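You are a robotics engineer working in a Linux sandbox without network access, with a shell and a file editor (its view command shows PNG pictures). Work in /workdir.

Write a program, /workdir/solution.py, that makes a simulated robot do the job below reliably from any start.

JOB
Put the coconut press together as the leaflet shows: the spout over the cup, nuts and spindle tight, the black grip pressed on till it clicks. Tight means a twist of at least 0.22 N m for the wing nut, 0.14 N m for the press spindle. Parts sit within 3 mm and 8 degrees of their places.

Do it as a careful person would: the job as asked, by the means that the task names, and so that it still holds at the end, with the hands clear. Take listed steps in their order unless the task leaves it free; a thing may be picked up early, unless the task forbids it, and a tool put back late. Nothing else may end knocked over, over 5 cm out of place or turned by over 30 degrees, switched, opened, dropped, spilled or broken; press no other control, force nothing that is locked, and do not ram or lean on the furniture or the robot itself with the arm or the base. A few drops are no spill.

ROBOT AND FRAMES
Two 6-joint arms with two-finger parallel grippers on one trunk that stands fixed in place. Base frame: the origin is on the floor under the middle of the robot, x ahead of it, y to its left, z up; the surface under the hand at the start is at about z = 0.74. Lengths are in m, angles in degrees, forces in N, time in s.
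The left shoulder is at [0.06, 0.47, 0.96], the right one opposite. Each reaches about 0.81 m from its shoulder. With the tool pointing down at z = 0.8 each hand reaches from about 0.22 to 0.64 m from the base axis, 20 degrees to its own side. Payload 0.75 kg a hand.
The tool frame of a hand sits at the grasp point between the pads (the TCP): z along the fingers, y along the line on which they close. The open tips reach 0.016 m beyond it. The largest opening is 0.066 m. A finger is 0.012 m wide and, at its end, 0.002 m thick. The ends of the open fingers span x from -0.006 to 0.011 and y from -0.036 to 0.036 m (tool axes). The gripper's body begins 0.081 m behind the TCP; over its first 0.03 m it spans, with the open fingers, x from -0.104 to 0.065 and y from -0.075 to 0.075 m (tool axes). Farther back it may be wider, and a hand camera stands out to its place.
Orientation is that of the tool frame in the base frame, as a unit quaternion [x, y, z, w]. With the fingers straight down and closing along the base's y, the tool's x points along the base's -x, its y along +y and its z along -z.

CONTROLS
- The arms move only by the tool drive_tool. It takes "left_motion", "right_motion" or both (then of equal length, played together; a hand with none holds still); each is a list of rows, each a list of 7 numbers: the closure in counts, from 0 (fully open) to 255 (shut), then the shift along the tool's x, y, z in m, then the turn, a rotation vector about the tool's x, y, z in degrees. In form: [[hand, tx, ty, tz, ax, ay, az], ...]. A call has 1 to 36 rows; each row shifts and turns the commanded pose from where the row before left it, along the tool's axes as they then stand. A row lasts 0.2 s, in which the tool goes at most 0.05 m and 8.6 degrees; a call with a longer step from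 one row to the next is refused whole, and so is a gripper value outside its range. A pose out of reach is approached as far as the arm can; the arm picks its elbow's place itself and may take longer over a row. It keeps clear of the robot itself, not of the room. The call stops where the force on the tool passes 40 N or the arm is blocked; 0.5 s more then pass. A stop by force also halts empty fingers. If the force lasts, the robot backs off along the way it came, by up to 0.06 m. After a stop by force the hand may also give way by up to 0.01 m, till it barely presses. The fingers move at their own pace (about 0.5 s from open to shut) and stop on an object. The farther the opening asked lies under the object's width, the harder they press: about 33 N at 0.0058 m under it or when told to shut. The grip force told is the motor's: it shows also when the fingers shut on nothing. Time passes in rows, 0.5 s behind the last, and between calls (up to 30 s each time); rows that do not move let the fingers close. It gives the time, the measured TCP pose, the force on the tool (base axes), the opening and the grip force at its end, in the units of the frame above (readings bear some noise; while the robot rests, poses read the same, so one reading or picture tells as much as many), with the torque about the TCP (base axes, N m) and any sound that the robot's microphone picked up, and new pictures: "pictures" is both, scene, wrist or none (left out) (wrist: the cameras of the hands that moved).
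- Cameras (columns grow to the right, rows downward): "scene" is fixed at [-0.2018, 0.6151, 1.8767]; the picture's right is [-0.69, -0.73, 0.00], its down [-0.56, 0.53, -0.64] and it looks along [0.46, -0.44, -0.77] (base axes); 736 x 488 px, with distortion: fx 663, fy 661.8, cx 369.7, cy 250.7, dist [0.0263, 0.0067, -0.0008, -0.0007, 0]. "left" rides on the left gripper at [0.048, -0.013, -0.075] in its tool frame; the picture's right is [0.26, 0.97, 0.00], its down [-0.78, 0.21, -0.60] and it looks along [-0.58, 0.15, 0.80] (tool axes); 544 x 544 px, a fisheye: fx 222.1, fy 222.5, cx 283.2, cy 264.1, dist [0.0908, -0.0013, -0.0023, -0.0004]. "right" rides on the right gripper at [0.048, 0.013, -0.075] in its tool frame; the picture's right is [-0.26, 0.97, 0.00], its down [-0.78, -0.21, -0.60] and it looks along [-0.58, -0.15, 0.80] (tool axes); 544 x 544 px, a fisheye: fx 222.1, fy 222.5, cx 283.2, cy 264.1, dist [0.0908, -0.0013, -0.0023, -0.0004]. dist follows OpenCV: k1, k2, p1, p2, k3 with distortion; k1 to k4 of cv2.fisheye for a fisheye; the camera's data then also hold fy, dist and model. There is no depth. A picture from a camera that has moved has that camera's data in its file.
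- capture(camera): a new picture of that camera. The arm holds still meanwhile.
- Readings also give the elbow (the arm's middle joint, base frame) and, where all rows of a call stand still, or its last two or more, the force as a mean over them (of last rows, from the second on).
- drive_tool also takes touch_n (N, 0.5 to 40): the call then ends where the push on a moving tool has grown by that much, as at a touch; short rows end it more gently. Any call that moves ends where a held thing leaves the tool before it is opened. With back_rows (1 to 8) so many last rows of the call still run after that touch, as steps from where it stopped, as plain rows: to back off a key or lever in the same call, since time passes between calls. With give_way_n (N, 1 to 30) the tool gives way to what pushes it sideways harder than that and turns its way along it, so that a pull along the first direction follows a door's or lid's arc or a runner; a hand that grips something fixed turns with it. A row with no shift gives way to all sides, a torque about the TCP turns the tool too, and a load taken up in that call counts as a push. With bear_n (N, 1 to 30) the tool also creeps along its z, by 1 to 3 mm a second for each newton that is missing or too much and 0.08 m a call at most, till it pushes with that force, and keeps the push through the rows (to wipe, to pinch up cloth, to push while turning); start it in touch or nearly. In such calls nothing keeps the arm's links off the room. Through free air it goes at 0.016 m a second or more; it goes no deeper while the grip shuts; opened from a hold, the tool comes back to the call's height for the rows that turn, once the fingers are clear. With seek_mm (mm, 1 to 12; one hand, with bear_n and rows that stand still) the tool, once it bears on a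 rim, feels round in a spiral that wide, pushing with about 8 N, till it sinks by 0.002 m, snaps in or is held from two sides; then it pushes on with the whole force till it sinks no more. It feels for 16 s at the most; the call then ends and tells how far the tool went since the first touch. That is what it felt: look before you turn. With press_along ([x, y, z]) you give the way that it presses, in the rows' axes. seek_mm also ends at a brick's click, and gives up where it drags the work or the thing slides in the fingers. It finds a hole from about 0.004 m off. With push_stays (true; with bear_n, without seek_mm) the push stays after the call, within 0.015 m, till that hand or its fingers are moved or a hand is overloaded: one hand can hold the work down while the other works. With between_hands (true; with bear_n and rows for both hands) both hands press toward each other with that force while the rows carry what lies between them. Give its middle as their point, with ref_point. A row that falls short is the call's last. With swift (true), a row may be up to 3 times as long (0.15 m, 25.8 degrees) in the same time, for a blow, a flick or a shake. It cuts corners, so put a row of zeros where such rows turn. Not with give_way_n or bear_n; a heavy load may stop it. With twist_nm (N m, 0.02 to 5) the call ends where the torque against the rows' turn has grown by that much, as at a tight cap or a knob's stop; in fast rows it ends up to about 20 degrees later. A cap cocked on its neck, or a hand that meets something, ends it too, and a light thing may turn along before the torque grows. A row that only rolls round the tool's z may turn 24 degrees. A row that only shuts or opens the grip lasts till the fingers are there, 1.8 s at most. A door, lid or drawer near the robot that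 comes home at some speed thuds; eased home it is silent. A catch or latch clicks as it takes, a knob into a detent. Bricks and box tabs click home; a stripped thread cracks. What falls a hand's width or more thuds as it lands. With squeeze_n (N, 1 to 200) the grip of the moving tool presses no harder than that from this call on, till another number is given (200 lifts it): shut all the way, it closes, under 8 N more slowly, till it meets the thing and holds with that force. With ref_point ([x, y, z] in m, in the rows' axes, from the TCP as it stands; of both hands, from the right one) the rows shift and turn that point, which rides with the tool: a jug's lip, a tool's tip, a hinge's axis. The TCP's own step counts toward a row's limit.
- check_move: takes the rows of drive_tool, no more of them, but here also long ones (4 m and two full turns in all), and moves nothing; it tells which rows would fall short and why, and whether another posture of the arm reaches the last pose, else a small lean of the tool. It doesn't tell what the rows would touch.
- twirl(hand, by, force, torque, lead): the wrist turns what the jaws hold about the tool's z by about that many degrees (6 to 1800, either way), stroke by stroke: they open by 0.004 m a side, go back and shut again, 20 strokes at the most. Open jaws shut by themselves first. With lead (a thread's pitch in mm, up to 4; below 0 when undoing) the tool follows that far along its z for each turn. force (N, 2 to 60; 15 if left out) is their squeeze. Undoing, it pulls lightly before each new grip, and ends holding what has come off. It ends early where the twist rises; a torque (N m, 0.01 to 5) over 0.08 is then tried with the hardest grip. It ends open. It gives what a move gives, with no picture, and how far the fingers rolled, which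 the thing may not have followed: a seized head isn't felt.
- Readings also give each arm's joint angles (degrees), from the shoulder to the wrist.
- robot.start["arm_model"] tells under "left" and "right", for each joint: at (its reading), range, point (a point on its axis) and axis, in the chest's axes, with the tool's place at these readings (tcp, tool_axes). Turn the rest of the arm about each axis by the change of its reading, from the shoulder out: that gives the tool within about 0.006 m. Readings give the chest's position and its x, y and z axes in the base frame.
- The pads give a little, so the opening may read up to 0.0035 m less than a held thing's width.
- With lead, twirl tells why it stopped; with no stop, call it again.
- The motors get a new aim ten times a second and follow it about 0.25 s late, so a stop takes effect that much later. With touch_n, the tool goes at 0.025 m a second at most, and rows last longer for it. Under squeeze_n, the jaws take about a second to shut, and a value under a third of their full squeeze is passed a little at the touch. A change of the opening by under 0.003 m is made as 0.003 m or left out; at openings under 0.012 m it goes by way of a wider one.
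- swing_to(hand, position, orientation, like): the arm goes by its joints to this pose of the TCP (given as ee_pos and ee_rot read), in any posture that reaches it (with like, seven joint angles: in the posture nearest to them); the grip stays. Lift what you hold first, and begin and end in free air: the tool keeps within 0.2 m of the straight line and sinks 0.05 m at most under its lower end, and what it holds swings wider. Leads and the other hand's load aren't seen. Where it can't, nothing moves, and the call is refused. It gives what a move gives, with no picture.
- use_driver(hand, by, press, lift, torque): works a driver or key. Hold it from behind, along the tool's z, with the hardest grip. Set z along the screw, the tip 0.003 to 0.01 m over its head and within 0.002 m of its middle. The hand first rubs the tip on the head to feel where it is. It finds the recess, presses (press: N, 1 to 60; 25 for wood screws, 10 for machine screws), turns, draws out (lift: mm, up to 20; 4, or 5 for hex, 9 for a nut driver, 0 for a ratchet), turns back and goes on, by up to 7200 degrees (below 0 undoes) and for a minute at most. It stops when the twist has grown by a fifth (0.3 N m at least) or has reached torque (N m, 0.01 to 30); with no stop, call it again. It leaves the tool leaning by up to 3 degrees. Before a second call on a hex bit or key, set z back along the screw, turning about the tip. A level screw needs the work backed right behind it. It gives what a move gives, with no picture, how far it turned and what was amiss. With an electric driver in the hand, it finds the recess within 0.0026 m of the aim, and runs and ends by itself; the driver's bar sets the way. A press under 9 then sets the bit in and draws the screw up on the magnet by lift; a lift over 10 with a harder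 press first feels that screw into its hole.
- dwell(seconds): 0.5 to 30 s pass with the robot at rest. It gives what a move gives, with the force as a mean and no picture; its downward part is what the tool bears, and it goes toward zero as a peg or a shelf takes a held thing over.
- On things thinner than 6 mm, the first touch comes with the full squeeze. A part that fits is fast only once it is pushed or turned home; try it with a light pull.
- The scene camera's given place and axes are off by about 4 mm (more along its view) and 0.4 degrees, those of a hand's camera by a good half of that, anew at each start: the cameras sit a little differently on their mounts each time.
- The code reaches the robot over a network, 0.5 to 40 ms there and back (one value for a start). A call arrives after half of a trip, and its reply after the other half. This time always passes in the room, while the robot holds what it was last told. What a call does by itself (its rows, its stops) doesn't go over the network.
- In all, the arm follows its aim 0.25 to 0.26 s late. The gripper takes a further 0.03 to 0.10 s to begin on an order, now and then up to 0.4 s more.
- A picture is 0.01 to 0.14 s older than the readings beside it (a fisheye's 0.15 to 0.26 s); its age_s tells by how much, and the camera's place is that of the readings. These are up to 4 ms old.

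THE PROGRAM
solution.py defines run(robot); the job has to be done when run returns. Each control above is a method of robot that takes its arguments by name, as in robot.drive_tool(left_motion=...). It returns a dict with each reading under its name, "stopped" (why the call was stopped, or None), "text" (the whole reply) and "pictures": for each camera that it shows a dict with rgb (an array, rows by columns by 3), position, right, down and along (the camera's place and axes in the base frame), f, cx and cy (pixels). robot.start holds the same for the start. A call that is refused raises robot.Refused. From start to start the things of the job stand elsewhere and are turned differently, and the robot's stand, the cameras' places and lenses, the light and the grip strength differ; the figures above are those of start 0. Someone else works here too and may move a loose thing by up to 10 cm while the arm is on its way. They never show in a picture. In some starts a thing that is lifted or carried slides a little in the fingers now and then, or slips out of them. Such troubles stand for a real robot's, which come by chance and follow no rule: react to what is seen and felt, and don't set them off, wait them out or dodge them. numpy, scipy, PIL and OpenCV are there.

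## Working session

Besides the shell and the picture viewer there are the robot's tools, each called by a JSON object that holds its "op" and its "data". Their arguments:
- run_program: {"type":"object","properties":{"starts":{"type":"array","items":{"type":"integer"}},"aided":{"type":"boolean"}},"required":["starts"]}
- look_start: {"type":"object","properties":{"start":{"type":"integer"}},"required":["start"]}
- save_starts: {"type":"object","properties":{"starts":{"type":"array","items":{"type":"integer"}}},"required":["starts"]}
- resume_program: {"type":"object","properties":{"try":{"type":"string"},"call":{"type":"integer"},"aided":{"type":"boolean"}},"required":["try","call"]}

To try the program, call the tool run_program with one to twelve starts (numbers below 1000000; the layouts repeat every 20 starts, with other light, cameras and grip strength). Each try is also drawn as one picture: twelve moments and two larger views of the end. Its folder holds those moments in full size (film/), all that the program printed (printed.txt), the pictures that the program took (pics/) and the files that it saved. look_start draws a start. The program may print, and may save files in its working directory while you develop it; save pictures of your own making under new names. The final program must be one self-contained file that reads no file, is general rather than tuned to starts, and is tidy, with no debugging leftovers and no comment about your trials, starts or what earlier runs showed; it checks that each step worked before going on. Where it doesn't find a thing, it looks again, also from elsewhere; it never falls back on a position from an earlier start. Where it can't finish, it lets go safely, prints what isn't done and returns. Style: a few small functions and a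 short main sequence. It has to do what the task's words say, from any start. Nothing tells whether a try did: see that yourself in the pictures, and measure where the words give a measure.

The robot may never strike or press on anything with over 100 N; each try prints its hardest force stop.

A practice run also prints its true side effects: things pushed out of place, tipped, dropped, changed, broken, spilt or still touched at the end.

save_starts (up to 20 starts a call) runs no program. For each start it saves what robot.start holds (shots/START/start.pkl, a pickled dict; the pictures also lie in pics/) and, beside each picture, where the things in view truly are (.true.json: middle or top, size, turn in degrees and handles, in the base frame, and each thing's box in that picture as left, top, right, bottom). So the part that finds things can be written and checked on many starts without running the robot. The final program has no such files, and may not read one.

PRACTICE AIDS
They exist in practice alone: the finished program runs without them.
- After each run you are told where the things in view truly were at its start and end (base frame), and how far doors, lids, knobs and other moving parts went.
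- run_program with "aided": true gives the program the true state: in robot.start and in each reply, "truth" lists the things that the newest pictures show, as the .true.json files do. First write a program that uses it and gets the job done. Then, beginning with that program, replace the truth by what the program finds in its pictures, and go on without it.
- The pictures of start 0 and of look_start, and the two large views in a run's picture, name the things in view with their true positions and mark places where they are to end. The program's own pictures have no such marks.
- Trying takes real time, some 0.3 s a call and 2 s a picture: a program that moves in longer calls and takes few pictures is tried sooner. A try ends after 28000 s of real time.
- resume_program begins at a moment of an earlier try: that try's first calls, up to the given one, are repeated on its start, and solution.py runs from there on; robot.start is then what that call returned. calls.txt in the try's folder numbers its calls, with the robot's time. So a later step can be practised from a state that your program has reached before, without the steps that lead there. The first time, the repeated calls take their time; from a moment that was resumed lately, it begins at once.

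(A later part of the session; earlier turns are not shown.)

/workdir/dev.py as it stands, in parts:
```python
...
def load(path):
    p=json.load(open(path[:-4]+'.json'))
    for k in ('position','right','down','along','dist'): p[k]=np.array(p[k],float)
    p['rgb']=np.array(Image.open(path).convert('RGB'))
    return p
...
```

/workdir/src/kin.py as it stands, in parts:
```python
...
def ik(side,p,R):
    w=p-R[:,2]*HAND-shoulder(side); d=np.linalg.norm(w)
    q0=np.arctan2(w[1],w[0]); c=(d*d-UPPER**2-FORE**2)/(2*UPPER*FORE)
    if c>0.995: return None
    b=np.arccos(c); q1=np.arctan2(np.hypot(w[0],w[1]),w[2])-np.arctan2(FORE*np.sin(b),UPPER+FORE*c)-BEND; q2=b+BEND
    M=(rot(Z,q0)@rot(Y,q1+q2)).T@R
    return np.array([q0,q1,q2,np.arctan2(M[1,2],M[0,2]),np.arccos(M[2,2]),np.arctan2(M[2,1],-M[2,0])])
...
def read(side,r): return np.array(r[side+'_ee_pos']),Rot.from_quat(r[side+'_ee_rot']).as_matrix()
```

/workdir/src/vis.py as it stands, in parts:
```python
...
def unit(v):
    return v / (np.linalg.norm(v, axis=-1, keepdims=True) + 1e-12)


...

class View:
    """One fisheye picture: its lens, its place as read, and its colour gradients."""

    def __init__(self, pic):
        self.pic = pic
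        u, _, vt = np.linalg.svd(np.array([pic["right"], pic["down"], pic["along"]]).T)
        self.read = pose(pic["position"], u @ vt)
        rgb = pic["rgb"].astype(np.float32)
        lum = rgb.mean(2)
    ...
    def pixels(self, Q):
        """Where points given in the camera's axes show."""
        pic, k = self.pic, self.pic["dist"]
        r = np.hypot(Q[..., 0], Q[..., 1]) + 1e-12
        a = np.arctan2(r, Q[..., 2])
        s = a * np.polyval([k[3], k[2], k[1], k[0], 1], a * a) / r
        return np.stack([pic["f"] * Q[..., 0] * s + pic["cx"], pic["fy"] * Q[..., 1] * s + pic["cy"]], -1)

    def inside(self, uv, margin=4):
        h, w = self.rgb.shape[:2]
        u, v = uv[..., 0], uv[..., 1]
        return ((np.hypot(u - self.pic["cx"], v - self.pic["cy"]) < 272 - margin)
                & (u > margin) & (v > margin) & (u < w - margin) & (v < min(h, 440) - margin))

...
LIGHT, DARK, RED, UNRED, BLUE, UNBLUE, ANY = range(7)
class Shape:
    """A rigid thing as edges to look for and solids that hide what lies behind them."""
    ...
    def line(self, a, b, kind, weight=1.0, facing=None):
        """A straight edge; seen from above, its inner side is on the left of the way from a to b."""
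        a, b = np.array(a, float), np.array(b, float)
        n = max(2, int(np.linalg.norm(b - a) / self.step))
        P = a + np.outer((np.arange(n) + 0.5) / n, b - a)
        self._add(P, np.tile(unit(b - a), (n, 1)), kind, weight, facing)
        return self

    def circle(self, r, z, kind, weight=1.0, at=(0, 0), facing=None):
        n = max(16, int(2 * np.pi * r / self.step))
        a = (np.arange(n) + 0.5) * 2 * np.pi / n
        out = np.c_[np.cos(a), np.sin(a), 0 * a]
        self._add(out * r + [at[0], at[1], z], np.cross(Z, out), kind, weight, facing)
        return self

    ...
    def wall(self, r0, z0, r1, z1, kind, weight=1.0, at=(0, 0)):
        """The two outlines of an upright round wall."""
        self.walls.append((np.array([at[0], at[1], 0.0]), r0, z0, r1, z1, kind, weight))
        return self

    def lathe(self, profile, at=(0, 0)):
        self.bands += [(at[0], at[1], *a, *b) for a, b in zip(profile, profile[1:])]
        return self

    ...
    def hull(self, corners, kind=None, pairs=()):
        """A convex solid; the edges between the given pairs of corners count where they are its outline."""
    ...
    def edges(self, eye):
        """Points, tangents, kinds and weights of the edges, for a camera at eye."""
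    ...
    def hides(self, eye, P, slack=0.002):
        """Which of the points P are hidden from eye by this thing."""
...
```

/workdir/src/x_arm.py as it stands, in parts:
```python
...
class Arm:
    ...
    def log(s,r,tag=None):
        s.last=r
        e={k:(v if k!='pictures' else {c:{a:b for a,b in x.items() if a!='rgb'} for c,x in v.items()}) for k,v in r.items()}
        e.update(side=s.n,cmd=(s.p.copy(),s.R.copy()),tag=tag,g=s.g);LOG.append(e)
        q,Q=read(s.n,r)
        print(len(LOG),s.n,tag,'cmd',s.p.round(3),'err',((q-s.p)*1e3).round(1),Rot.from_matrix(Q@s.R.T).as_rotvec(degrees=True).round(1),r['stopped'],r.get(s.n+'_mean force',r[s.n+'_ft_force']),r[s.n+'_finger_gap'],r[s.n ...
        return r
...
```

```bash
cd /workdir && python3 - <<'E'
from dev import *
from kin import *
np.set_printoptions(suppress=True,precision=2,linewidth=200)
L=pickle.load(open('runs/003_start0/log.pkl','rb'))
prev=None
for e in L:
    s=e['side'];qc=ik(s,*e['cmd']);qr=ik(s,*read(s,e))
    if qc is None or qr is None: print(e['tag'],'none');continue
    if e['tag'] and e['tag'][0]=='stair':
        j=e['tag'][1]
        if e['tag'][2]==2: print();print('j',j,end=': ');base=np.degrees(qc[j])-2
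        print('%.1f>%.2f'%(e['tag'][2],np.degrees(qr[j])-base),end=' ')
    else:
        d=np.degrees(qc-prev[s]) if prev and s in prev else 0*qc
        print('\n',s[0],str(e['tag'])[:14].ljust(14),'q',np.degrees(qc).round(0),'move',d.round(0),'err',np.degrees(qr-qc),e['stopped'] or '',end='')
    prev=prev or {};prev[s]=qc
print(L[5]['text'])
E
```

```text
 l None           q [-55.  30.  55.   0.  95. -55.] move [-0.  0.  0.  0.  0. -0.] err [-0.04  0.97  0.14  0.06 -0.03 -0.27] 
 l None           q [-30.  -3. 105.   0.  78. -30.] move [ 25. -33.  50.   0. -17.  25.] err [ 0.16  0.48 -0.3  -0.34  0.16 -0.12] 
 r None           q [52. 23. 70.  0. 87. 52.] move [0. 0. 0. 0. 0. 0.] err [-0.06 -0.09 -0.11  0.02  0.36 -0.18] 
j 0: 2.0>1.95 1.6>1.81 1.2>1.36 0.8>0.89 0.4>0.57 0.0>0.18 -0.4>-0.23 -0.8>-0.68 -0.9>-0.70 -1.0>-0.88 -1.1>-0.92 -0.7>-0.91 -0.3>-0.37 0.1>-0.09 0.5>0.30 0.6>0.42 0.7>0.53 0.0>0.22 
j 1: 2.0>1.46 1.6>1.52 1.2>1.42 0.8>1.45 0.4>1.42 0.0>1.39 -0.4>0.76 -0.8>0.62 -0.9>0.49 -1.0>0.48 -1.1>0.31 -0.7>0.33 -0.3>0.28 0.1>0.22 0.5>0.34 0.6>0.33 0.7>0.35 0.0>0.37 
j 2: 2.0>1.68 1.6>1.72 1.2>1.42 0.8>0.57 0.4>0.10 0.0>0.02 -0.4>-0.52 -0.8>-0.96 -0.9>-0.94 -1.0>-1.29 -1.1>-1.26 -0.7>-0.99 -0.3>-0.53 0.1>-0.33 0.5>-0.07 0.6>-0.04 0.7>0.10 0.0>-0.22 
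j 3: 2.0>1.53 1.6>1.44 1.2>1.03 0.8>0.96 0.4>0.45 0.0>-0.03 -0.4>-0.60 -0.8>-0.60 -0.9>-1.09 -1.0>-1.09 -1.1>-1.09 -0.7>-0.86 -0.3>-0.79 0.1>-0.10 0.5>0.22 0.6>0.22 0.7>0.22 0.0>0.22 
j 4: 2.0>1.83 1.6>1.84 1.2>1.88 0.8>1.24 0.4>0.74 0.0>0.75 -0.4>0.27 -0.8>-0.27 -0.9>-0.23 -1.0>-0.22 -1.1>-0.32 -0.7>-0.29 -0.3>-0.19 0.1>0.32 0.5>0.26 0.6>0.32 0.7>1.01 0.0>0.51 
j 5: 2.0>2.11 1.6>1.91 1.2>1.80 0.8>1.22 0.4>0.84 0.0>0.55 -0.4>-0.27 -0.8>-0.27 -0.9>-0.52 -1.0>-0.52 -1.1>-0.52 -0.7>-0.52 -0.3>-0.26 0.1>0.15 0.5>0.57 0.6>0.57 0.7>0.57 0.0>0.12 
 r ('roll', 0)    q [49. 27. 65.  0. 88. 49.] move [-3.  4. -5.  0.  1. -3.] err [ 0.07 -0.03 -0.12  0.    0.15  0.3 ] 
 r ('roll', 45)   q [49. 27. 65.  0. 88.  4.] move [  0.   0.   0.   0.   0. -45.] err [ 0.08  0.13 -0.43  0.    0.3   0.16] 
 r ('roll', 90)   q [ 49.  27.  65.   0.  88. -41.] move [  0.   0.   0.   0.   0. -45.] err [ 0.09  0.15 -0.42  0.    0.27  0.25] 
 r ('roll', 135)  q [ 49.  27.  65.   0.  88. -86.] move [  0.   0.   0.   0.   0. -45.] err [ 0.08  0.14 -0.38  0.    0.24  0.21] 
 r ('roll', 180)  q [  49.   27.   65.    0.   88. -131.] move [  0.   0.   0.   0.   0. -45.] err [ 0.03  0.18 -0.43  0.09  0.32  0.26] 
 r ('roll', 135)  q [ 49.  27.  65.   0.  88. -86.] move [ 0.  0.  0.  0.  0. 45.] err [ 0.01  0.21 -0.47 -0.04  0.36  0.04] 
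 r ('roll', 90)   q [ 49.  27.  65.   0.  88. -41.] move [ 0.  0.  0.  0.  0. 45.] err [ 0.07  0.21 -0.39 -0.34  0.21 -0.  ] 
 r ('roll', 45)   q [49. 27. 65.  0. 88.  4.] move [ 0.  0.  0.  0.  0. 45.] err [ 0.04  0.27 -0.49 -0.2   0.31  0.02] 
 r ('roll', 0)    q [49. 27. 65.  0. 88. 49.] move [ 0.  0.  0.  0.  0. 45.] err [ 0.08  0.32 -0.57 -0.31  0.43 -0.14] 
 r ('roll', -45)  q [49. 27. 65.  0. 88. 94.] move [ 0.  0.  0.  0.  0. 45.] err [ 0.07  0.32 -0.4  -0.18  0.27 -0.  ] 
 r ('roll', -90)  q [ 49.  27.  65.   0.  88. 139.] move [ 0.  0.  0.  0.  0. 45.] err [ 0.11  0.4  -0.37 -0.31  0.45 -0.04] 
 r ('roll', -45)  q [49. 27. 65.  0. 88. 94.] move [  0.   0.   0.   0.   0. -45.] err [ 0.08  0.41 -0.39 -0.25  0.38  0.26] 
 r ('roll', 0)    q [49. 27. 65.  0. 88. 49.] move [  0.   0.   0.   0.   0. -45.] err [ 0.07  0.29 -0.15 -0.22  0.12  0.42] 
 r view           q [60. 26. 67.  0. 87. 60.] move [11. -1.  2.  0. -1. 11.] err [ 0.03  1.28 -0.31 -0.31  0.04 -0.18] 
 r view           q [ 48.   2. 101.   0.  77.  48.] move [-12. -24.  34.   0. -10. -12.] err [ 0.21  0.79 -0.27 -0.21  0.07  0.38] 
 r view           q [ 35.  24.  70.   0.  86. -25.] move [-14.  22. -31.   0.   9. -74.] err [-0.13 -0.29  0.34  0.22 -0.19  0.11] 
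 r view           q [ 35.  27.  82.   0.  71. -55.] move [  0.   4.  11.   0. -15. -30.] err [ 0.02 -0.19 -0.58  0.2   0.35  0.52] 
 r view           q [ 32.  22.  94.  21.  55. -68.] move [ -3.  -6.  12.  21. -15. -13.] err [ 0.22  1.25 -0.45 -0.12  0.28  0.38] 
 r view           q [ 29.  13.  87.  18.  71. -66.] move [-3. -9. -7. -2. 16.  2.] err [ 0.16  0.86  0.46  0.13 -0.14  0.22] 
 r view           q [48. 33. 58. -1. 70. 48.] move [ 20.  20. -29. -20.  -2. 114.] err [-0.08 -0.16  0.28 -0.12 -0.15 -0.17] 
 r view           q [42. 35. 54. -5. 67. 43.] move [-6.  2. -4. -4. -2. -5.] err [-0.17 -0.13 -0.1   0.38  0.62 -0.05] 
 r leaflet        q [25. 49. 36. -7. 61. 27.] move [-17.  14. -18.  -1.  -6. -16.] err [-0.34 -0.58  1.29  0.35 -0.39  0.13] 
 r leaflet        q [26. 45. 59. -9. 43. 31.] move [  1.  -4.  23.  -3. -19.   4.] err [-0.12  1.45 -0.07  0.22  0.46  0.05] 
 r None           q [28. 35. 53. -6. 68. 30.] move [ 2. -9. -6.  3. 25. -2.] err [-0.13  1.58  0.55  0.06 -0.31  0.1 ] 
 r None           q [ 23.   9. 100.   0.  71.  23.] move [ -6. -26.  47.   6.   3.  -7.] err [ 0.12  1.1  -0.19  0.35 -0.43  0.24] 
 r grip           q [ 23.   9. 100.   0.  71.  23.] move [0. 0. 0. 0. 0. 0.] err [ 0.12  1.05 -0.16  0.35 -0.41  0.23] 
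 r grip           q [ 23.   9. 100.   0.  71.  23.] move [0. 0. 0. 0. 0. 0.] err [ 0.11  0.97 -0.12  0.39 -0.26  0.21] 
 r grip           q [ 23.   9. 100.   0.  71.  23.] move [0. 0. 0. 0. 0. 0.] err [ 0.07  0.9  -0.05  0.51 -0.31  0.02] 
 r grip           q [ 23.   9. 100.   0.  71.  23.] move [0. 0. 0. 0. 0. 0.] err [ 0.02  0.87 -0.01  0.5  -0.32 -0.15] 
 r grip           q [ 23.   9. 100.   0.  71.  23.] move [0. 0. 0. 0. 0. 0.] err [ 0.02  0.82  0.26  0.23 -0.55 -0.17] 
 r grip           q [ 23.   9. 100.   0.  71.  23.] move [0. 0. 0. 0. 0. 0.] err [-0.01  0.78  0.29  0.35 -0.58 -0.24] 
 r grip           q [ 23.   9. 100.   0.  71.  23.] move [0. 0. 0. 0. 0. 0.] err [-0.04  0.71  0.34  0.46 -0.61 -0.31] 
 l view           q [-51.  24.  70.   0.  86. -51.] move [-21.  27. -36.   0.   8. -21.] err [-0.01 -0.6   0.62 -0.22 -0.29 -0.11] 
 l view           q [-46.  27.  66.   0.  88.  14.] move [ 5.  3. -4.  0.  2. 65.] err [ 0.07 -0.27  0.18 -0.25  0.13 -0.08] 
 l view           q [-44.  35.  76.   0.  69.  46.] move [  2.   9.  10.   0. -19.  32.] err [ 0.03 -0.63  0.02 -0.25  0.15  0.04] 
 l view           q [-42.  39.  85. -21.  44.  62.] move [  2.   3.   9. -21. -24.  16.] err [ 0.05 -0.55 -0.5  -0.24  0.53  0.15] 
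 l None           q [-42.  25.  66.   0.  89. -12.] move [  0. -14. -19.  21.  45. -74.] err [-0.03  0.9   0.39 -0.26 -0.01  0.25] 
 l leaflet        q [-37.  50.  28.  13.  69. -38.] move [  4.  25. -38.  13. -20. -27.] err [ 0.11  0.95 -2.77 -0.89  1.47  0.56] 
 l None           q [-33.  44.  38.   8.  75. -33.] move [ 4. -7. 10. -6.  6.  5.] err [ 0.29  1.68 -0.03 -0.36  0.11 -0.02] 
 l None           q [-23.   9. 100.   0.  71. -23.] move [ 10. -35.  62.  -8.  -4.  11.] err [-0.07  0.72 -0.38 -0.36 -0.1   0.05] 
 l grip           q [-23.   9. 100.   0.  71. -23.] move [0. 0. 0. 0. 0. 0.] err [-0.07  0.66 -0.31 -0.36 -0.13 -0.07] 
 l grip           q [-23.   9. 100.   0.  71. -23.] move [0. 0. 0. 0. 0. 0.] err [-0.01  0.65 -0.21 -0.68 -0.09  0.22] 
 l grip           q [-23.   9. 100.   0.  71. -23.] move [0. 0. 0. 0. 0. 0.] err [ 0.    0.62 -0.19 -0.68 -0.08  0.23] 
 l grip           q [-23.   9. 100.   0.  71. -23.] move [0. 0. 0. 0. 0. 0.] err [ 0.    0.58 -0.15 -0.68 -0.08  0.23] time: 9.0
left_ee_pos: [0.3505, 0.2995, 0.9987]
left_ee_rot: [-0.003, 1.0, -0.002, -0.004]
left_ft_force: [2.3, -0.7, 0.4]
left_mean force: [1.79, -1.22, 0.3]
left_wrist_torque: [0.04, 0.04, -0.02]
left_finger_gap: 0.0659
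left_finger_force: 0.2
left_joint angles: [30.2, -2.8, 0.0, 105.1, 0.4, 78.0, 30.3]
left_elbow: [0.0991, 0.4469, 1.263]
right_ee_pos: [0.3407, -0.0937, 1.0012]
right_ee_rot: [-0.012, 1.0, -0.001, -0.001]
right_ft_force: [-0.8, -1.9, 0.3]
right_mean force: [-1.82, -1.43, -0.58]
right_wrist_torque: [-0.01, 0.04, 0.0]
right_finger_gap: 0.0659
right_finger_force: 0.1
right_joint angles: [53.2, 22.7, 0.0, 69.8, 0.0, 87.7, 51.8]
right_elbow: [0.1622, -0.3328, 1.2139]
right joints allow a turn about the tool's z of: [120.0, -220.0]
chest position: [0.0002, 0.0001, 0.96]
chest axes: [[1.0, 0.0, 0.0], [0.0, 1.0, 0.0], [0.0, 0.0, 1.0]]
```

```bash
cd /workdir && python3 - <<'E'
from dev import *
for n in range(20):
    t={x['name']:x for x in json.load(open(f'shots/{n}/pics/000_scene.true.json'))['things']}
    for c in ('left','right'):
        for x in json.load(open(f'shots/{n}/pics/000_{c}.true.json'))['things']: t.setdefault(x['name'],x)
    s=pickle.load(open(f'shots/{n}/start.pkl','rb'))
    f=t['press frame']
    print(n,f['centre'],f['yaw'],[ (t[k]['centre'][:2],t[k]['yaw']) if k in t else None for k in ('basket tray','fittings tray')],s['left_ee_pos'],s['right_ee_pos'],s['arm_model']['left']['point'][1],s['chest position'])
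E
```

```text
0 [0.437, -0.037, 0.842] -169.0 [None, ([0.455, -0.318], -87.0)] [0.347, 0.0618, 0.9687] [0.3661, -0.2, 1.011] [0.06, 0.47, 0.0] [0.0002, 0.0001, 0.96]
1 [0.381, -0.081, 0.842] 153.0 [None, ([0.41, -0.38], -90.0)] [0.3519, 0.0114, 0.999] [0.4107, -0.4044, 1.0753] [0.06, 0.47, 0.0] [-0.0002, 0.0002, 0.96]
2 [0.495, -0.08, 0.842] -21.0 [None, ([0.455, -0.358], -89.0)] [0.3445, 0.0734, 1.0192] [0.4239, -0.3147, 1.0423] [0.06, 0.47, 0.0] [-0.0001, -0.0001, 0.9602]
3 [0.46, 0.016, 0.842] -172.0 [None, ([0.467, -0.264], -89.0)] [0.3342, 0.113, 1.0503] [0.3052, -0.1768, 1.0621] [0.06, 0.47, 0.0] [0.0, -0.0, 0.9599]
4 [0.506, -0.003, 0.842] -165.0 [None, ([0.474, -0.273], -89.0)] [0.3365, 0.1046, 1.0362] [0.3564, -0.2176, 1.0655] [0.06, 0.47, 0.0] [0.0001, -0.0, 0.9599]
5 [0.512, -0.136, 0.842] 60.0 [([0.425, 0.186], -90.0), None] [0.3507, 0.0207, 0.9893] [0.3059, -0.3707, 1.0626] [0.06, 0.47, 0.0] [-0.0, -0.0, 0.9601]
6 [0.441, -0.081, 0.842] 140.0 [([0.455, 0.224], -84.0), None] [0.346, 0.0659, 0.9692] [0.3589, -0.26, 1.0966] [0.06, 0.47, 0.0] [0.0001, -0.0001, 0.9601]
7 [0.459, -0.091, 0.842] -6.0 [([0.427, 0.264], -94.0), None] [0.3513, 0.0111, 0.9675] [0.3241, -0.2642, 1.0707] [0.06, 0.47, 0.0] [-0.0, -0.0, 0.9601]
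8 [0.475, -0.111, 0.842] -17.0 [None, ([0.468, -0.387], -91.0)] [0.3486, 0.0509, 1.0059] [0.4358, -0.4151, 1.0195] [0.06, 0.47, 0.0] [0.0, -0.0002, 0.96]
9 [0.527, 0.025, 0.842] -103.0 [None, ([0.467, -0.261], -85.0)] [0.2743, 0.0899, 1.0703] [0.2639, -0.1169, 1.0708] [0.06, 0.47, 0.0] [-0.0001, 0.0001, 0.96]
10 [0.452, 0.031, 0.842] 159.0 [None, ([0.46, -0.307], -89.0)] [0.3329, 0.1173, 1.0358] [0.3046, -0.179, 1.0764] [0.06, 0.47, 0.0] [0.0002, 0.0001, 0.9598]
11 [0.493, -0.069, 0.842] 110.0 [None, ([0.465, -0.372], -91.0)] [0.2851, 0.0427, 1.0479] [0.3402, -0.2428, 1.0738] [0.06, 0.47, 0.0] [0.0001, -0.0001, 0.96]
12 [0.436, -0.092, 0.842] 14.0 [None, ([0.467, -0.398], -90.0)] [0.3472, 0.0592, 0.9691] [0.3486, -0.3233, 0.9999] [0.06, 0.47, 0.0] [0.0, 0.0, 0.96]
13 [0.499, -0.081, 0.842] 62.0 [None, ([0.458, -0.404], -88.0)] [0.3519, -0.0007, 0.9889] [0.43, -0.3493, 1.0227] [0.06, 0.47, 0.0] [0.0, -0.0, 0.9601]
14 [0.463, -0.008, 0.842] 163.0 [None, ([0.467, -0.295], -92.0)] [0.2842, 0.049, 1.0409] [0.3785, -0.2689, 1.0155] [0.06, 0.47, 0.0] [0.0, 0.0, 0.96]
15 [0.489, -0.09, 0.842] 21.0 [([0.453, 0.261], -94.0), None] [0.3489, 0.0426, 0.9684] [0.3457, -0.2347, 1.0473] [0.06, 0.47, 0.0] [0.0, 0.0001, 0.9601]
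16 [0.426, 0.015, 0.842] 48.0 [None, ([0.46, -0.28], -90.0)] [0.3419, 0.0854, 0.9937] [0.3215, -0.1447, 1.0618] [0.06, 0.47, 0.0] [-0.0001, -0.0, 0.9601]
17 [0.5, 0.028, 0.842] -169.0 [None, ([0.457, -0.292], -96.0)] [0.3359, 0.1078, 1.0205] [0.3678, -0.1971, 1.0255] [0.06, 0.47, 0.0] [0.0001, 0.0, 0.9599]
18 [0.372, -0.032, 0.842] 54.0 [None, ([0.403, -0.364], -90.0)] [0.3442, 0.0749, 0.9691] [0.3681, -0.2745, 1.0022] [0.06, 0.47, 0.0] [0.0002, -0.0, 0.9599]
19 [0.498, -0.072, 0.842] -28.0 [None, ([0.468, -0.366], -91.0)] [0.2865, 0.0331, 1.0466] [0.3386, -0.2446, 1.0599] [0.06, 0.47, 0.0] [0.0, 0.0, 0.9602]
```

```bash
mkdir -p /workdir/p && cd /workdir/p && cat > a_geometry.py <<'E'
"""Assembles the coconut press with two arms, guided by the hand cameras.

Every thing is a small edge model that is fitted to the pictures. One Kalman filter holds the things' poses
together with the errors of the arms' readings, so that each picture also calibrates the arm that took it.
"""
import cv2
import numpy as np
from scipy.linalg import block_diag
from scipy.ndimage import maximum_filter
from scipy.signal import fftconvolve
from scipy.spatial import ConvexHull
from scipy.spatial.transform import Rotation

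X, Y, Z = np.eye(3)
MM, DEG = 0.001, np.pi / 180
TABLE = 0.74
inv, norm = np.linalg.inv, np.linalg.norm


class Trouble(Exception):
    """A step has not worked."""


# ---------------------------------------------------------------- poses

def turn(vector):
    return cv2.Rodrigues(np.asarray(vector, float))[0]


def pose(place=(0, 0, 0), axes=None):
    T = np.eye(4)
    T[:3, 3] = place
    if axes is not None:
        T[:3, :3] = axes
    return T


def flat(x=0.0, y=0.0, z=0.0, yaw=0.0):
    return pose((x, y, z), turn(Z * yaw))


def raised(T, height):
    return pose(Z * height) @ T


def apply(T, points):
    return np.asarray(points, float) @ T[:3, :3].T + T[:3, 3]


def nudge(T, d):
    """T shifted and turned by the six numbers d, in its own axes."""
    return T @ pose(d[:3], turn(d[3:]))


def between(A, B):
    """The six numbers by which A has to be nudged to give B."""
    D = inv(A) @ B
    return np.r_[D[:3, 3], Rotation.from_matrix(D[:3, :3]).as_rotvec()]


def yaw_of(T):
    return np.arctan2(T[1, 0] - T[0, 1], T[0, 0] + T[1, 1])


def tilt_of(T):
    return np.arccos(min(1.0, abs(T[2, 2])))


def wrapped(angle, period=2 * np.pi):
    return (angle + period / 2) % period - period / 2


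def unit(v):
    return v / (norm(v, axis=-1, keepdims=True) + 1e-12)


def spread(mm, deg):
    return np.r_[np.ones(3) * mm * MM, np.ones(3) * deg * DEG]


def pointing(place, yaw=0.0, lean=0.0):
    """A tool pose: fingers down, the camera facing along yaw, the tips leaning that way by lean."""
    return pose(place, turn(Z * yaw) @ turn(Y * (np.pi - lean)))


# ---------------------------------------------------------------- the arms' links

UPPER, FORE, HAND, BEND = 0.30594, 0.3, 0.1997, np.arctan2(0.06, 0.3)
LOWEST, HIGHEST = np.radians([[-170, -100, 24, -170, 8, -170], [170, 66, 174, 170, 122, 170]])


def tool_at(shoulder, q):
    base = turn(Z * q[0])
    forearm = base @ turn(Y * (q[1] + q[2]))
    axes = forearm @ turn(Z * q[3]) @ turn(Y * q[4]) @ turn(Z * q[5])
    return pose(shoulder + base @ turn(Y * (q[1] + BEND))[:, 2] * UPPER + forearm[:, 2] * FORE + axes[:, 2] * HAND, axes)


def joints_for(shoulder, T):
    """The joint angles for a tool pose; the elbow comes out straight where the pose is too far."""
    wrist = T[:3, 3] - T[:3, 2] * HAND - shoulder
    bend = np.arccos(min(1.0, (wrist @ wrist - UPPER ** 2 - FORE ** 2) / (2 * UPPER * FORE)))
    waist = np.arctan2(wrist[1], wrist[0])
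    upper = np.arctan2(norm(wrist[:2]), wrist[2]) - np.arctan2(FORE * np.sin(bend), UPPER + FORE * np.cos(bend))
    M = (turn(Z * waist) @ turn(Y * (upper + bend))).T @ T[:3, :3]
    return np.array([waist, upper - BEND, bend + BEND, np.arctan2(M[1, 2], M[0, 2]),
                     np.arccos(np.clip(M[2, 2], -1, 1)), np.arctan2(M[2, 1], -M[2, 0])])


E
python3 - <<'E'
s=open('/workdir/src/vis.py').read()
i=s.index('class View:')
s=s[i:]
s=s.replace('np.linalg.norm(','norm(')
open('/workdir/p/b_vision.py','w').write('from a_geometry import *\n# ---------------------------------------------------------------- pictures and edge models\n\n'+s+'\n\n')
E
cat >> b_vision.py <<'E'
def likely_places(view, camera, shape, foot, region, yaws, cell):
    """Poses on the level foot at which the picture shows the shape's upper edges, the likeliest first."""
    P, tangent, _, weight = shape.edges(Z)
    shown = ~shape.hides(Z, P) & (abs(tangent[:, 2]) < 0.5)
    spots, ways, weight = P[shown] @ [1, 1j, 0], tangent[shown] @ [1, 1j, 0], weight[shown]
    levels = np.round(P[shown, 2] / (3 * cell)) * 3 * cell
    rim = int(abs(spots).max() / cell) + 2
    xs, ys = (np.arange(low - rim * cell, high + rim * cell, cell) for low, high in region)
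    grid = np.stack(np.meshgrid(xs, ys, [0.0], indexing="ij"), -1)[:, :, 0]
    score = np.zeros((len(yaws), len(xs) - 2 * rim, len(ys) - 2 * rim))
    for level in np.unique(levels):
        here = levels == level
        uv = view.pixels(apply(inv(camera), grid + Z * (foot + P[shown][here, 2].mean())))
        image = cv2.GaussianBlur(view.at(view.layers, uv), (0, 0), 0.7)
        dx, dy = np.gradient(image, axis=(0, 1))
        slope = (dy - 1j * dx) / (image[..., :1] + 40)
        field = (slope ** 2).sum(2) / ((abs(slope) ** 2).sum(2) + 0.04 ** 2) * view.inside(uv)
        for layer, yaw in zip(score, yaws):
            at, kernel = spots[here] * np.exp(1j * yaw) / cell, np.zeros((2 * rim + 1,) * 2, complex)
            index = (rim - np.round(at.real).astype(int), rim - np.round(at.imag).astype(int))
            np.add.at(kernel, index, weight[here] * np.conj(ways[here] * np.exp(1j * yaw)) ** 2)
            layer += fftconvolve(field, kernel, "valid").real / weight.sum()
    peaks = np.argwhere(score == maximum_filter(score, (5, 7, 7), mode=("wrap", "nearest", "nearest")))
    peaks = peaks[np.argsort(-score[tuple(peaks.T)])]
    return [flat(xs[i + rim], ys[j + rim], foot, yaws[k]) for k, i, j in peaks[:20]]


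E
cat > c_shapes.py <<'E'
from b_vision import *
# ---------------------------------------------------------------- the things' shapes

def finger_outline(gap):
    shape = Shape(1.2 * MM)
    corners = MM * np.array([(8.8, 0.12, 16.4), (-1.1, 0.12, 16.4), (8.8, 1.76, 16.4), (-1.1, 1.76, 16.4),
                             (13.5, 3.2, -8.8), (13.9, 12.45, -8.8), (-24.2, 6.44, -48), (-24.2, 12, -48)])
    for side in (1, -1):
        shape.hull((corners + Y * gap / 2) * [1, side, 1], DARK, [(0, 1), (0, 2), (0, 4), (2, 5), (1, 6)])
    return shape


def finger_bulk(gap):
    shape = Shape()
    blade = [(9.7, -0.7, 17), (-2, -0.7, 17), (9.7, 2.6, 17), (-2, 2.6, 17),
             (20, 5, -34), (20, 25, -34), (-26, 5.6, -50), (-26, 14, -50)]
    knuckle = [(x, y, z) for y in (5.5, 25) for x, z in ((19, -33), (25, -44), (26, -56), (-24, -50), (-24, -75), (24, -75))]
    for side in (1, -1):
        for part in (blade, knuckle):
            shape.hull((np.array(part) * MM + Y * gap / 2) * [1, side, 1])
    return shape


def frame_shape():
    shape = Shape(0.003)
    corners = np.array([[-1, -1], [1, -1], [1, 1], [-1, 1], [-1, -1]]) * [0.0997, 0.0897]
    for a, b in zip(corners, corners[1:]):
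        shape.line([*a, 0.008], [*b, 0.008], RED)
    shape.circle(0.028, 0.0705, LIGHT, at=(0, 0.03)).lathe([(0, 0.0705), (0.028, 0.0705), (0.029, 0)], (0, 0.03))
    shape.step = 0.0015
    for x in (-0.0753, 0.0753):
        at = (x, 0.03)
        shape.circle(0.0116, 0.013, UNRED, at=at).circle(0.007, 0.1335, LIGHT, at=at).circle(0.00315, 0.204, LIGHT, at=at)
        shape.wall(0.007, 0.013, 0.007, 0.1335, ANY, 0.5, at).wall(0.004, 0.1335, 0.004, 0.202, ANY, 0.5, at)
        shape.lathe([(0, 0.204), (0.00315, 0.204), (0.004, 0.202), (0.004, 0.1335), (0.007, 0.1335), (0.007, 0)], at)
    shape.circle(0.026, 0.0145, DARK, at=(0, -0.054), facing=-1).circle(0.028, 0.0145, LIGHT, at=(0, -0.054), facing=1)
    shape.step = 0.003
    return shape


def tray_shape(kind):
    shape, points, tangents = Shape(0.005), [], []
    arc = (np.arange(7) + 0.5) / 7 * np.pi / 2
    for quarter in range(4):
        u, v = (0.114, 0.149) if quarter % 2 == 0 else (0.149, 0.114)
        t, axes = np.arange(0.0025 - v, v, 0.005), turn(Z * quarter * np.pi / 2)
        points += [np.c_[u + 0.018 + 0 * t, t, 0.014 + 0 * t] @ axes.T,
                   np.c_[u + 0.018 * np.cos(arc), v + 0.018 * np.sin(arc), 0.014 + 0 * arc] @ axes.T]
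        tangents += [np.tile(Y, (len(t), 1)) @ axes.T, np.c_[-np.sin(arc), np.cos(arc), 0 * arc] @ axes.T]
    shape.tubes.append((np.vstack(points), np.vstack(tangents), 0.003, kind, 1))
    return shape


E
sed -n '/^def run/,$p' ../src/x2.py >/dev/null; cd .. ; cat runs/003_start0/calls.txt | head -8; python3 - <<'E'
import json
print(json.load(open('/workdir/runs/003_start0/pics/134_right.json')))
print(json.load(open('/workdir/shots/3/pics/000_right.json')))
E
```

```text
1 1.4 s drive_tool
2 3.9 s drive_tool
3 5.6 s drive_tool
4 6.8 s drive_tool
5 7.9 s drive_tool
6 9.0 s drive_tool
7 10.2 s drive_tool
8 11.3 s drive_tool
{'position': [0.3313, -0.0857, 1.0658], 'right': [0.2603, 0.9655, 0.0004], 'down': [0.7742, -0.209, 0.5974], 'along': [0.5769, -0.1551, -0.8019], 'f': 222.1, 'cx': 283.2, 'cy': 264.1, 'fy': 222.5, 'dist': [0.0908, -0.0013, -0.0023, -0.0004], 'model': 'fisheye', 'age_s': 0.17}
{'position': [0.2588, -0.1633, 1.137], 'right': [0.2528, 0.9674, -0.0144], 'down': [0.7835, -0.196, 0.5897], 'along': [0.5676, -0.1603, -0.8076], 'f': 222.1, 'cx': 283.2, 'cy': 264.1, 'fy': 222.5, 'dist': [0.0908, -0.0013, -0.0023, -0.0004], 'model': 'fisheye', 'age_s': 0.213}
```

```bash
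cd /workdir/p && cat > d_world.py <<'E'
from c_shapes import *
# ---------------------------------------------------------------- what is known

class Belief:
    """One Kalman filter over all corrections: the errors of the arms' readings and of the things' poses."""

    def __init__(self):
        self.x, self.P = np.zeros(0), np.zeros((0, 0))

    def add(self, sigma):
        self.x, self.P = np.r_[self.x, 0 * sigma], block_diag(self.P, np.diag(sigma ** 2))
        return np.arange(len(self.x) - len(sigma), len(self.x))

    def fade(self, slots, keep, sigma):
        """Forgets all but the share keep of what is known about these numbers."""
        self.x[slots] *= keep
        self.P[slots] *= keep
        self.P[:, slots] *= keep
        self.P[slots, slots] += (1 - keep ** 2) * sigma ** 2

    def predict(self, function, slots):
        """The pose that the function gives, how it changes with each correction, and its covariance."""
        T, slope = function(), np.zeros((6, len(self.x)))
        for i in slots:
            self.x[i] += 1e-6
            slope[:, i] = between(T, function()) / 1e-6
            self.x[i] -= 1e-6
        return T, slope, slope @ self.P @ slope.T + np.diag(spread(0.15, 0.05) ** 2)

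    def learn(self, slope, before, change, after):
        """Takes in that a predicted pose has turned out changed, its covariance shrinking from before to after."""
        gain = self.P @ slope.T @ inv(before)
        self.x += gain @ change
        self.P -= gain @ (before - after) @ gain.T
        self.P = (self.P + self.P.T) / 2


class Thing:
    """Something that stands on the table, or rides on another thing or on a hand."""

    def __init__(self, belief, name, shape):
        self.belief, self.name, self.shape = belief, name, shape
        self.own, self.parent, self.rest = belief.add(np.zeros(6)), None, None

    def put(self, parent, rest, sigma):
        self.parent, self.rest = parent, rest
        self.belief.fade(self.own, 0.0, sigma)

    def local(self):
        return nudge(self.rest, self.belief.x[self.own])

    def pose(self):
        return self.parent.pose() @ self.local() if self.parent else self.local()

    def slots(self):
        return set(self.own) | (self.parent.slots() if self.parent else set())


def standing(mm, deg):
    """How unsure the pose of a thing is that stands level at a known height."""
    return np.array([mm * MM, mm * MM, 0.3 * MM, 0.05 * DEG, 0.05 * DEG, deg * DEG])


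# ---------------------------------------------------------------- an arm

OPEN = 0.0659
PLAY = np.radians([0.15, 0.75, 0.3, 0.25, 0.35, 0.2])
LOCAL_ERROR = spread(0.7, 0.25)


class Arm:
    """Moves the true tool to poses, making up for the errors of the readings and for the joints' friction."""

    def __init__(self, robot, side, belief):
        self.robot, self.side, self.belief = robot, side, belief
        self.shoulder = np.add(robot.start["chest position"], robot.start["arm_model"][side]["point"][1])
        self.joint_slots = belief.add(np.radians([2, 2, 2, 2, 2, 2, 1, 1, 1]))
        self.stand_slots, self.local_slots = belief.add(spread(2, 0.3)), belief.add(LOCAL_ERROR)
        self.closure, self.q = 0, None
        self.take_in(robot.start)
        self.aim, self.lag = self.q.copy(), np.zeros(6)
        self.camera = Thing(belief, side + " camera", None)
        self.camera.put(self, inv(self.read) @ View(robot.start["pictures"][side]).read, spread(2.5, 0.25))

    def take_in(self, reply):
        self.reply, self.gap = reply, reply[self.side + "_finger_gap"]
        self.read = pose(reply[self.side + "_ee_pos"], Rotation.from_quat(reply[self.side + "_ee_rot"]).as_matrix())
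        self.q = joints_for(self.shoulder, self.read)

    def slots(self):
        return {*self.joint_slots, *self.stand_slots, *self.local_slots}

    def joint_errors(self, q):
        """Each joint's offset, and the sag of the three that bear weight."""
        e = self.belief.x[self.joint_slots]
        hand = np.sin(q[1] + q[2] + q[4])
        fore = np.sin(q[1] + q[2]) + 0.5 * hand
        return e[:6] + [0, e[6] * (np.sin(q[1] + BEND) + 0.6 * fore), e[7] * fore, 0, e[8] * hand, 0]

    def stand(self):
        return nudge(pose(self.shoulder), self.belief.x[self.stand_slots])

    def pose(self):
        return nudge(self.stand() @ tool_at(0, self.q + self.joint_errors(self.q)), self.belief.x[self.local_slots])

    def reading_for(self, T):
        true = joints_for(0, inv(self.stand()) @ T @ inv(nudge(np.eye(4), self.belief.x[self.local_slots])))
        return true - self.joint_errors(true - self.joint_errors(true))

    def reaches(self, T, bent=0.0):
        q = self.reading_for(T)
        return bool(np.all(q > LOWEST) and np.all(q < HIGHEST) and q[2] > bent)

    def call(self, tool, **arguments):
        self.take_in(getattr(self.robot, tool)(**arguments))
        if self.reply["stopped"] or tool not in ("drive_tool", "capture", "dwell"):
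            self.aim, self.lag = self.q.copy(), np.zeros(6)
        return self.reply["stopped"]

    def drive(self, steps, **options):
        rows = [[self.closure, *map(float, step)] for step in steps]
        return self.call("drive_tool", **{self.side + "_motion": rows}, pictures="none", **options)

    def follow(self, path, **options):
        """Plays a path of joint angles; where a joint turns back, its command first crosses the friction's play."""
        steps, last = [], self.q
        for q in path:
            lag = np.clip(self.lag + (q - last) / (0.02 * DEG), -1, 1)
            aim = self.aim + q - last + (lag - self.lag) * PLAY
            steps.append(between(tool_at(0, self.aim), tool_at(0, aim)) / np.r_[1, 1, 1, DEG, DEG, DEG])
            self.aim, self.lag, last = aim, lag, q
        for first in range(0, len(steps), 34):
            stopped = self.drive(steps[first:first + 34] + [np.zeros(6)], **options)
            if stopped:
                return stopped
        self.lag = np.clip(self.lag + (last - self.q) / PLAY, -1, 1)

    def line_to(self, goal, pace):
        """Joint angles along a straight line to goal, eased at both ends, in rows of at most pace."""
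        end = self.reading_for(goal)
        A, B = tool_at(self.shoulder, self.q), tool_at(self.shoulder, end)
        turning = max(abs(end - self.q)[5], norm(between(A, B)[3:])) + 0.3 * abs(end - self.q)[3]
        count = int(1.6 * max(norm(B[:3, 3] - A[:3, 3]) / pace, turning / (min(6.5, 400 * pace) * DEG))) + 2
        path = []
        for share in (1 - np.cos(np.pi * np.arange(1, count + 1) / count)) / 2:
            q = self.q + share * (end - self.q)
            straight = pose(A[:3, 3] + share * (B[:3, 3] - A[:3, 3]), tool_at(0, q)[:3, :3])
            path.append(q + wrapped(joints_for(self.shoulder, straight) - q))
        return path

    def glide(self, goal, pace=0.035, **options):
        """One straight move; tells why it was stopped, if it was."""
        way = between(self.pose(), goal)
        self.belief.fade(self.local_slots, np.exp(-norm(way[:3]) / 0.4 - norm(way[3:]) / 3), LOCAL_ERROR)
        if not self.reaches(goal):
            raise Trouble(f"the {self.side} hand cannot reach {goal[:3, 3].round(3)}")
        return self.follow(self.line_to(goal, pace), **options)

    def move(self, goal, pace=0.035):
        stopped = self.glide(goal, pace)
        if stopped:
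            raise Trouble(f"the {self.side} hand was stopped: {stopped}")

    def settle(self, goal, across=0.001, along=0.002, tip=0.0, passes=6):
        """Corrects what friction has left, till the point tip beyond the TCP is that near its goal."""
        point = np.array([0, 0, tip])
        for _ in range(passes):
            miss, step = apply(goal, point) - apply(self.pose(), point), self.reading_for(goal) - self.q
            if norm(miss[:2]) < across and abs(miss[2]) < along and abs(step[3:]).max() < 1.0 * DEG:
                return True
            step[3:] *= abs(step[3:]) > 0.7 * DEG
            here = apply(tool_at(0, self.q), point)
            slope = np.array([apply(tool_at(0, self.q + d), point) - here for d in 1e-6 * np.eye(6)]).T / 1e-6
            miss -= slope[:, 3:] @ step[3:]
            step[:3] = np.linalg.solve(slope[:, :3], miss)
            level = np.linalg.solve(slope[:2, [0, 2]], miss[:2])
            if abs(miss[2] - slope[2, [0, 2]] @ level) < 0.7 * along:
                step[:3] = level[0], 0, level[1]
            self.follow([self.q + share * step for share in (0.5, 0.85, 1)])
        return False

    def open_to(self, gap):
        self.closure = int(np.clip(255 * (1 - gap / OPEN), 0, 255))
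        self.drive([np.zeros(6)])

    def shut(self, force=200):
        self.closure = 255
        self.drive([np.zeros(6)] * 3, squeeze_n=force)


# ---------------------------------------------------------------- looking

class Look:
    """A new picture of a hand's camera, and the fitting of things to it."""

    def __init__(self, arm, things):
        arm.call("capture", camera=arm.side)
        self.arm, self.things, self.belief = arm, things, arm.belief
        self.view = View(arm.reply["pictures"][arm.side])

    def fit(self, thing, shape=None):
        camera = self.arm.camera
        guess, slope, cov = self.belief.predict(lambda: inv(camera.pose()) @ thing.pose(), camera.slots() | thing.slots())
        others = [] if thing is self.arm else [(finger_bulk(self.arm.gap), inv(camera.local()))]
        near = [t for t in self.things if t is not thing and t.rest is not None and thing is not self.arm]
        others += [(t.shape, inv(camera.pose()) @ t.pose()) for t in near if t.parent is not thing]
        riders = [(t.shape, t.local()) for t in near if t.parent is thing]
        fit = Fit(self.view, shape or thing.shape, guess, cov, others, riders)
        fit.lesson = slope, cov, between(guess, fit.T), fit.cov
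        return fit

    def sees(self, thing, least=0.5, shape=None):
        fit = self.fit(thing, shape)
        if fit.score >= least:
            self.belief.learn(*fit.lesson)
        return fit.score >= least

    def search(self, thing, foot, region, yaws, cell, sigma, tries=6):
        """The best fit among the likely places of a thing, and the pose from which it was reached."""
        found = []
        for place in likely_places(self.view, self.arm.camera.pose(), thing.shape, foot, region, yaws, cell)[:tries]:
            thing.put(None, place, sigma)
            found.append((self.fit(thing), place))
        return found


E
cat > ../build.py <<'E'
"""python3 build.py main.py [debug]  ->  solution.py"""
import sys,re,glob
files=sorted(glob.glob('/workdir/p/[a-y]_*.py'))
main=[a for a in sys.argv[1:] if a.endswith('.py')]
if main: files=[f for f in files if not f.endswith('_main.py')]+main
s=''.join(re.sub(r'^from [a-z]_\w+ import \*\n','',open(f).read(),flags=re.M) for f in files).rstrip()+'\n'
if 'debug' in sys.argv: s+='\n\n'+open('/workdir/p/zz_debug.py').read()
open('/workdir/solution.py','w').write(s); print(len(s.splitlines()),'lines')
E
cat > zz_debug.py <<'E'
import pickle as _pickle, time as _time, traceback as _tb
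np.set_printoptions(suppress=True, precision=2, linewidth=200)
LOG = []


class Spy:
    def __init__(self, robot):
        self._r, self.start, self.Refused, self.n = robot, robot.start, robot.Refused, 0

    def __getattr__(self, name):
        def call(**kw):
            r = getattr(self._r, name)(**kw)
            self.n += 1
            LOG.append(dict(n=self.n, tool=name, kw=kw, reply={k: ({c: {a: b for a, b in p.items() if a != "rgb"} for c, p in v.items()} if k == "pictures" else v) for k, v in r.items()}))
            if r.get("stopped") or name not in ("drive_tool", "capture"):
                print("   #%d %s: %s" % (self.n, name, r.get("stopped")))
            return r
        return call


_plain_run = run


def run(robot):
    global SPY
    SPY, t = Spy(robot), _time.process_time()
    try:
        _plain_run(SPY)
    except Exception:
        _tb.print_exc(file=__import__("sys").stdout)
    finally:
        print("calls", SPY.n, "cpu %.0f" % (_time.process_time() - t))
        _pickle.dump(LOG, open("log.pkl", "wb"))
E
cd .. && python3 - <<'E'
import sys,time; sys.path.insert(0,'p')
from d_world import *
import pickle,json
np.set_printoptions(suppress=True,precision=2,linewidth=200)
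class Fake:
    def __init__(s,n): s.start=pickle.load(open(f'shots/{n}/start.pkl','rb'))
    def capture(s,camera): return s.start
for n in range(20):
    R=Fake(n);t={x['name']:x for x in json.load(open(f'shots/{n}/pics/000_scene.true.json'))['things']}['press frame']
    for side in ('left','right'):
        t0=time.time();B=Belief();A=Arm(R,side,B);F=Thing(B,'frame',frame_shape())
        L=Look(A,[F]);ok=L.sees(A,0.4,finger_outline(A.gap))
        found=L.search(F,TABLE,[(0.28,0.62),(-0.25,0.15)],np.radians(np.arange(0,360,6)),0.004,standing(12,5),8)
        k=int(np.argmax([f.score for f,p in found]));f,p=found[k];F.put(None,p,standing(12,5));L.sees(F,0.2)
        print(n,side[0],ok,k,np.array([f.score for f,p in found]),int(f.count),(F.pose()[:2,3]-t['centre'][:2])*1e3,round(np.degrees(wrapped(yaw_of(F.pose())-t['yaw']*DEG)),1),round(time.time()-t0,1))
E
```

```text
0 l True 0 [0.7  0.23 0.11 0.36 0.3  0.24 0.14 0.11] 298 [9.74 5.  ] 0.0 2.4
0 r True 0 [0.74 0.36 0.13 0.26 0.41 0.14 0.1  0.06] 249 [-6.79  1.38] -0.1 2.2
1 l True 0 [0.46 0.36 0.13 0.16 0.16 0.18 0.24 0.19] 419 [-19.98  -5.96] -0.3 2.4
1 r True 0 [0.68 0.33 0.14 0.16 0.13 0.14 0.33 0.14] 240 [-18.15  -9.9 ] 2.9 2.2
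2 l True 0 [0.79 0.48 0.43 0.4  0.17 0.13 0.49 0.22] 166 [-25.4  -12.64] -7.8 2.1
2 r True 0 [0.58 0.3  0.28 0.17 0.21 0.16 0.31 0.29] 231 [0.7  1.84] -0.8 2.2
3 l True 0 [0.7  0.11 0.23 0.21 0.2  0.14 0.35 0.25] 233 [5.55 4.99] 1.3 2.4
3 r True 0 [0.77 0.11 0.1  0.07 0.12 0.48 0.09 0.49] 116 [-12.6    8.19] 1.3 2.2
4 l True 0 [0.68 0.33 0.22 0.07 0.21 0.1  0.46 0.08] 193 [  8.61 -11.78] -0.8 2.3
4 r True 0 [0.82 0.15 0.23 0.42 0.41 0.18 0.1  0.44] 156 [-5.94  3.46] 0.7 2.2
5 l True 7 [0.26 0.25 0.73 0.21 0.2  0.45 0.18 0.73] 178 [-15.53   0.62] 1.0 2.3
5 r True 3 [0.49 0.18 0.49 0.86 0.16 0.13 0.14 0.14] 73 [-10.46   7.3 ] 2.7 2.1
6 l True 0 [0.78 0.46 0.46 0.19 0.15 0.13 0.22 0.14] 215 [4.89 5.09] 2.8 2.2
6 r True 0 [0.67 0.37 0.38 0.14 0.13 0.16 0.09 0.11] 238 [ 8.75 -7.93] -3.6 2.5
7 l True 0 [0.74 0.45 0.14 0.39 0.15 0.21 0.37 0.17] 257 [7.9  4.87] 2.5 2.4
7 r True 0 [0.71 0.51 0.19 0.38 0.44 0.48 0.11 0.43] 193 [ 6.4  -8.94] -3.3 2.3
8 l True 0 [0.77 0.19 0.55 0.22 0.48 0.11 0.51 0.14] 151 [-1.57 11.7 ] 0.8 2.3
8 r True 4 [0.61 0.4  0.38 0.3  0.62 0.27 0.12 0.19] 251 [  2.52 -29.43] -1.9 2.4
9 l True 1 [0.29 0.54 0.16 0.26 0.18 0.4  0.28 0.29] 190 [ 8.11 -3.08] -0.5 2.4
9 r True 4 [0.08 0.09 0.12 0.18 0.67 0.13 0.2  0.37] 108 [ 2.16 -4.15] -0.6 2.2
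10 l True 0 [0.77 0.23 0.37 0.14 0.11 0.11 0.15 0.16] 223 [5.24 5.4 ] 3.6 2.3
10 r True 0 [0.83 0.16 0.16 0.16 0.12 0.44 0.44 0.19] 178 [ 11.88 -16.67] -2.2 2.4
11 l True 1 [0.44 0.77 0.14 0.14 0.14 0.11 0.15 0.14] 169 [0.12 8.76] 2.9 2.4
11 r True 0 [0.72 0.42 0.43 0.18 0.38 0.14 0.11 0.22] 211 [ 2.57 -6.57] 1.5 2.5
12 l True 0 [0.76 0.4  0.12 0.12 0.36 0.2  0.47 0.17] 273 [0.05 4.01] 1.4 2.3
12 r True 0 [0.64 0.16 0.38 0.2  0.33 0.12 0.28 0.3 ] 212 [ 2.34 -4.69] -1.3 2.2
13 l True 0 [0.73 0.41 0.32 0.12 0.15 0.7  0.18 0.12] 234 [ 1.48 -1.33] -1.1 2.2
13 r True 0 [0.63 0.39 0.17 0.38 0.39 0.4  0.37 0.35] 257 [ 5.44 -7.99] -2.6 2.2
14 l True 0 [0.66 0.16 0.18 0.33 0.31 0.1  0.14 0.23] 284 [ 6.98 -0.58] -1.0 2.3
14 r True 1 [0.36 0.76 0.4  0.39 0.33 0.17 0.12 0.39] 210 [17.   -3.28] -4.5 2.2
15 l True 4 [0.73 0.18 0.19 0.16 0.75 0.42 0.39 0.17] 118 [-11.95 -15.95] 89.6 1.9
15 r True 0 [0.74 0.25 0.23 0.18 0.58 0.16 0.13 0.38] 174 [ 5.27 -5.28] -1.6 2.1
16 l True 0 [0.69 0.32 0.12 0.07 0.14 0.25 0.08 0.08] 377 [3.62 2.16] -0.3 2.4
16 r True 0 [0.77 0.48 0.08 0.11 0.06 0.29 0.42 0.06] 195 [ 4.32 -6.  ] -3.8 2.3
17 l True 0 [0.63 0.3  0.41 0.13 0.09 0.11 0.26 0.1 ] 254 [-3.79 -5.34] -1.1 2.4
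17 r True 0 [0.8  0.43 0.41 0.41 0.13 0.44 0.4  0.07] 155 [ 3.82 -2.52] -0.9 2.1
18 l True 0 [0.72 0.34 0.3  0.14 0.44 0.33 0.19 0.35] 427 [-7.39 -2.37] -3.0 2.2
18 r True 0 [0.63 0.34 0.09 0.38 0.35 0.27 0.46 0.13] 314 [23.99  0.32] -6.1 2.2
19 l True 0 [0.71 0.18 0.21 0.12 0.13 0.49 0.17 0.21] 157 [-7.97 -8.9 ] -2.3 2.1
19 r True 2 [0.52 0.48 0.69 0.12 0.13 0.12 0.07 0.21] 140 [-5.28 -0.29] -0.2 1.9
```

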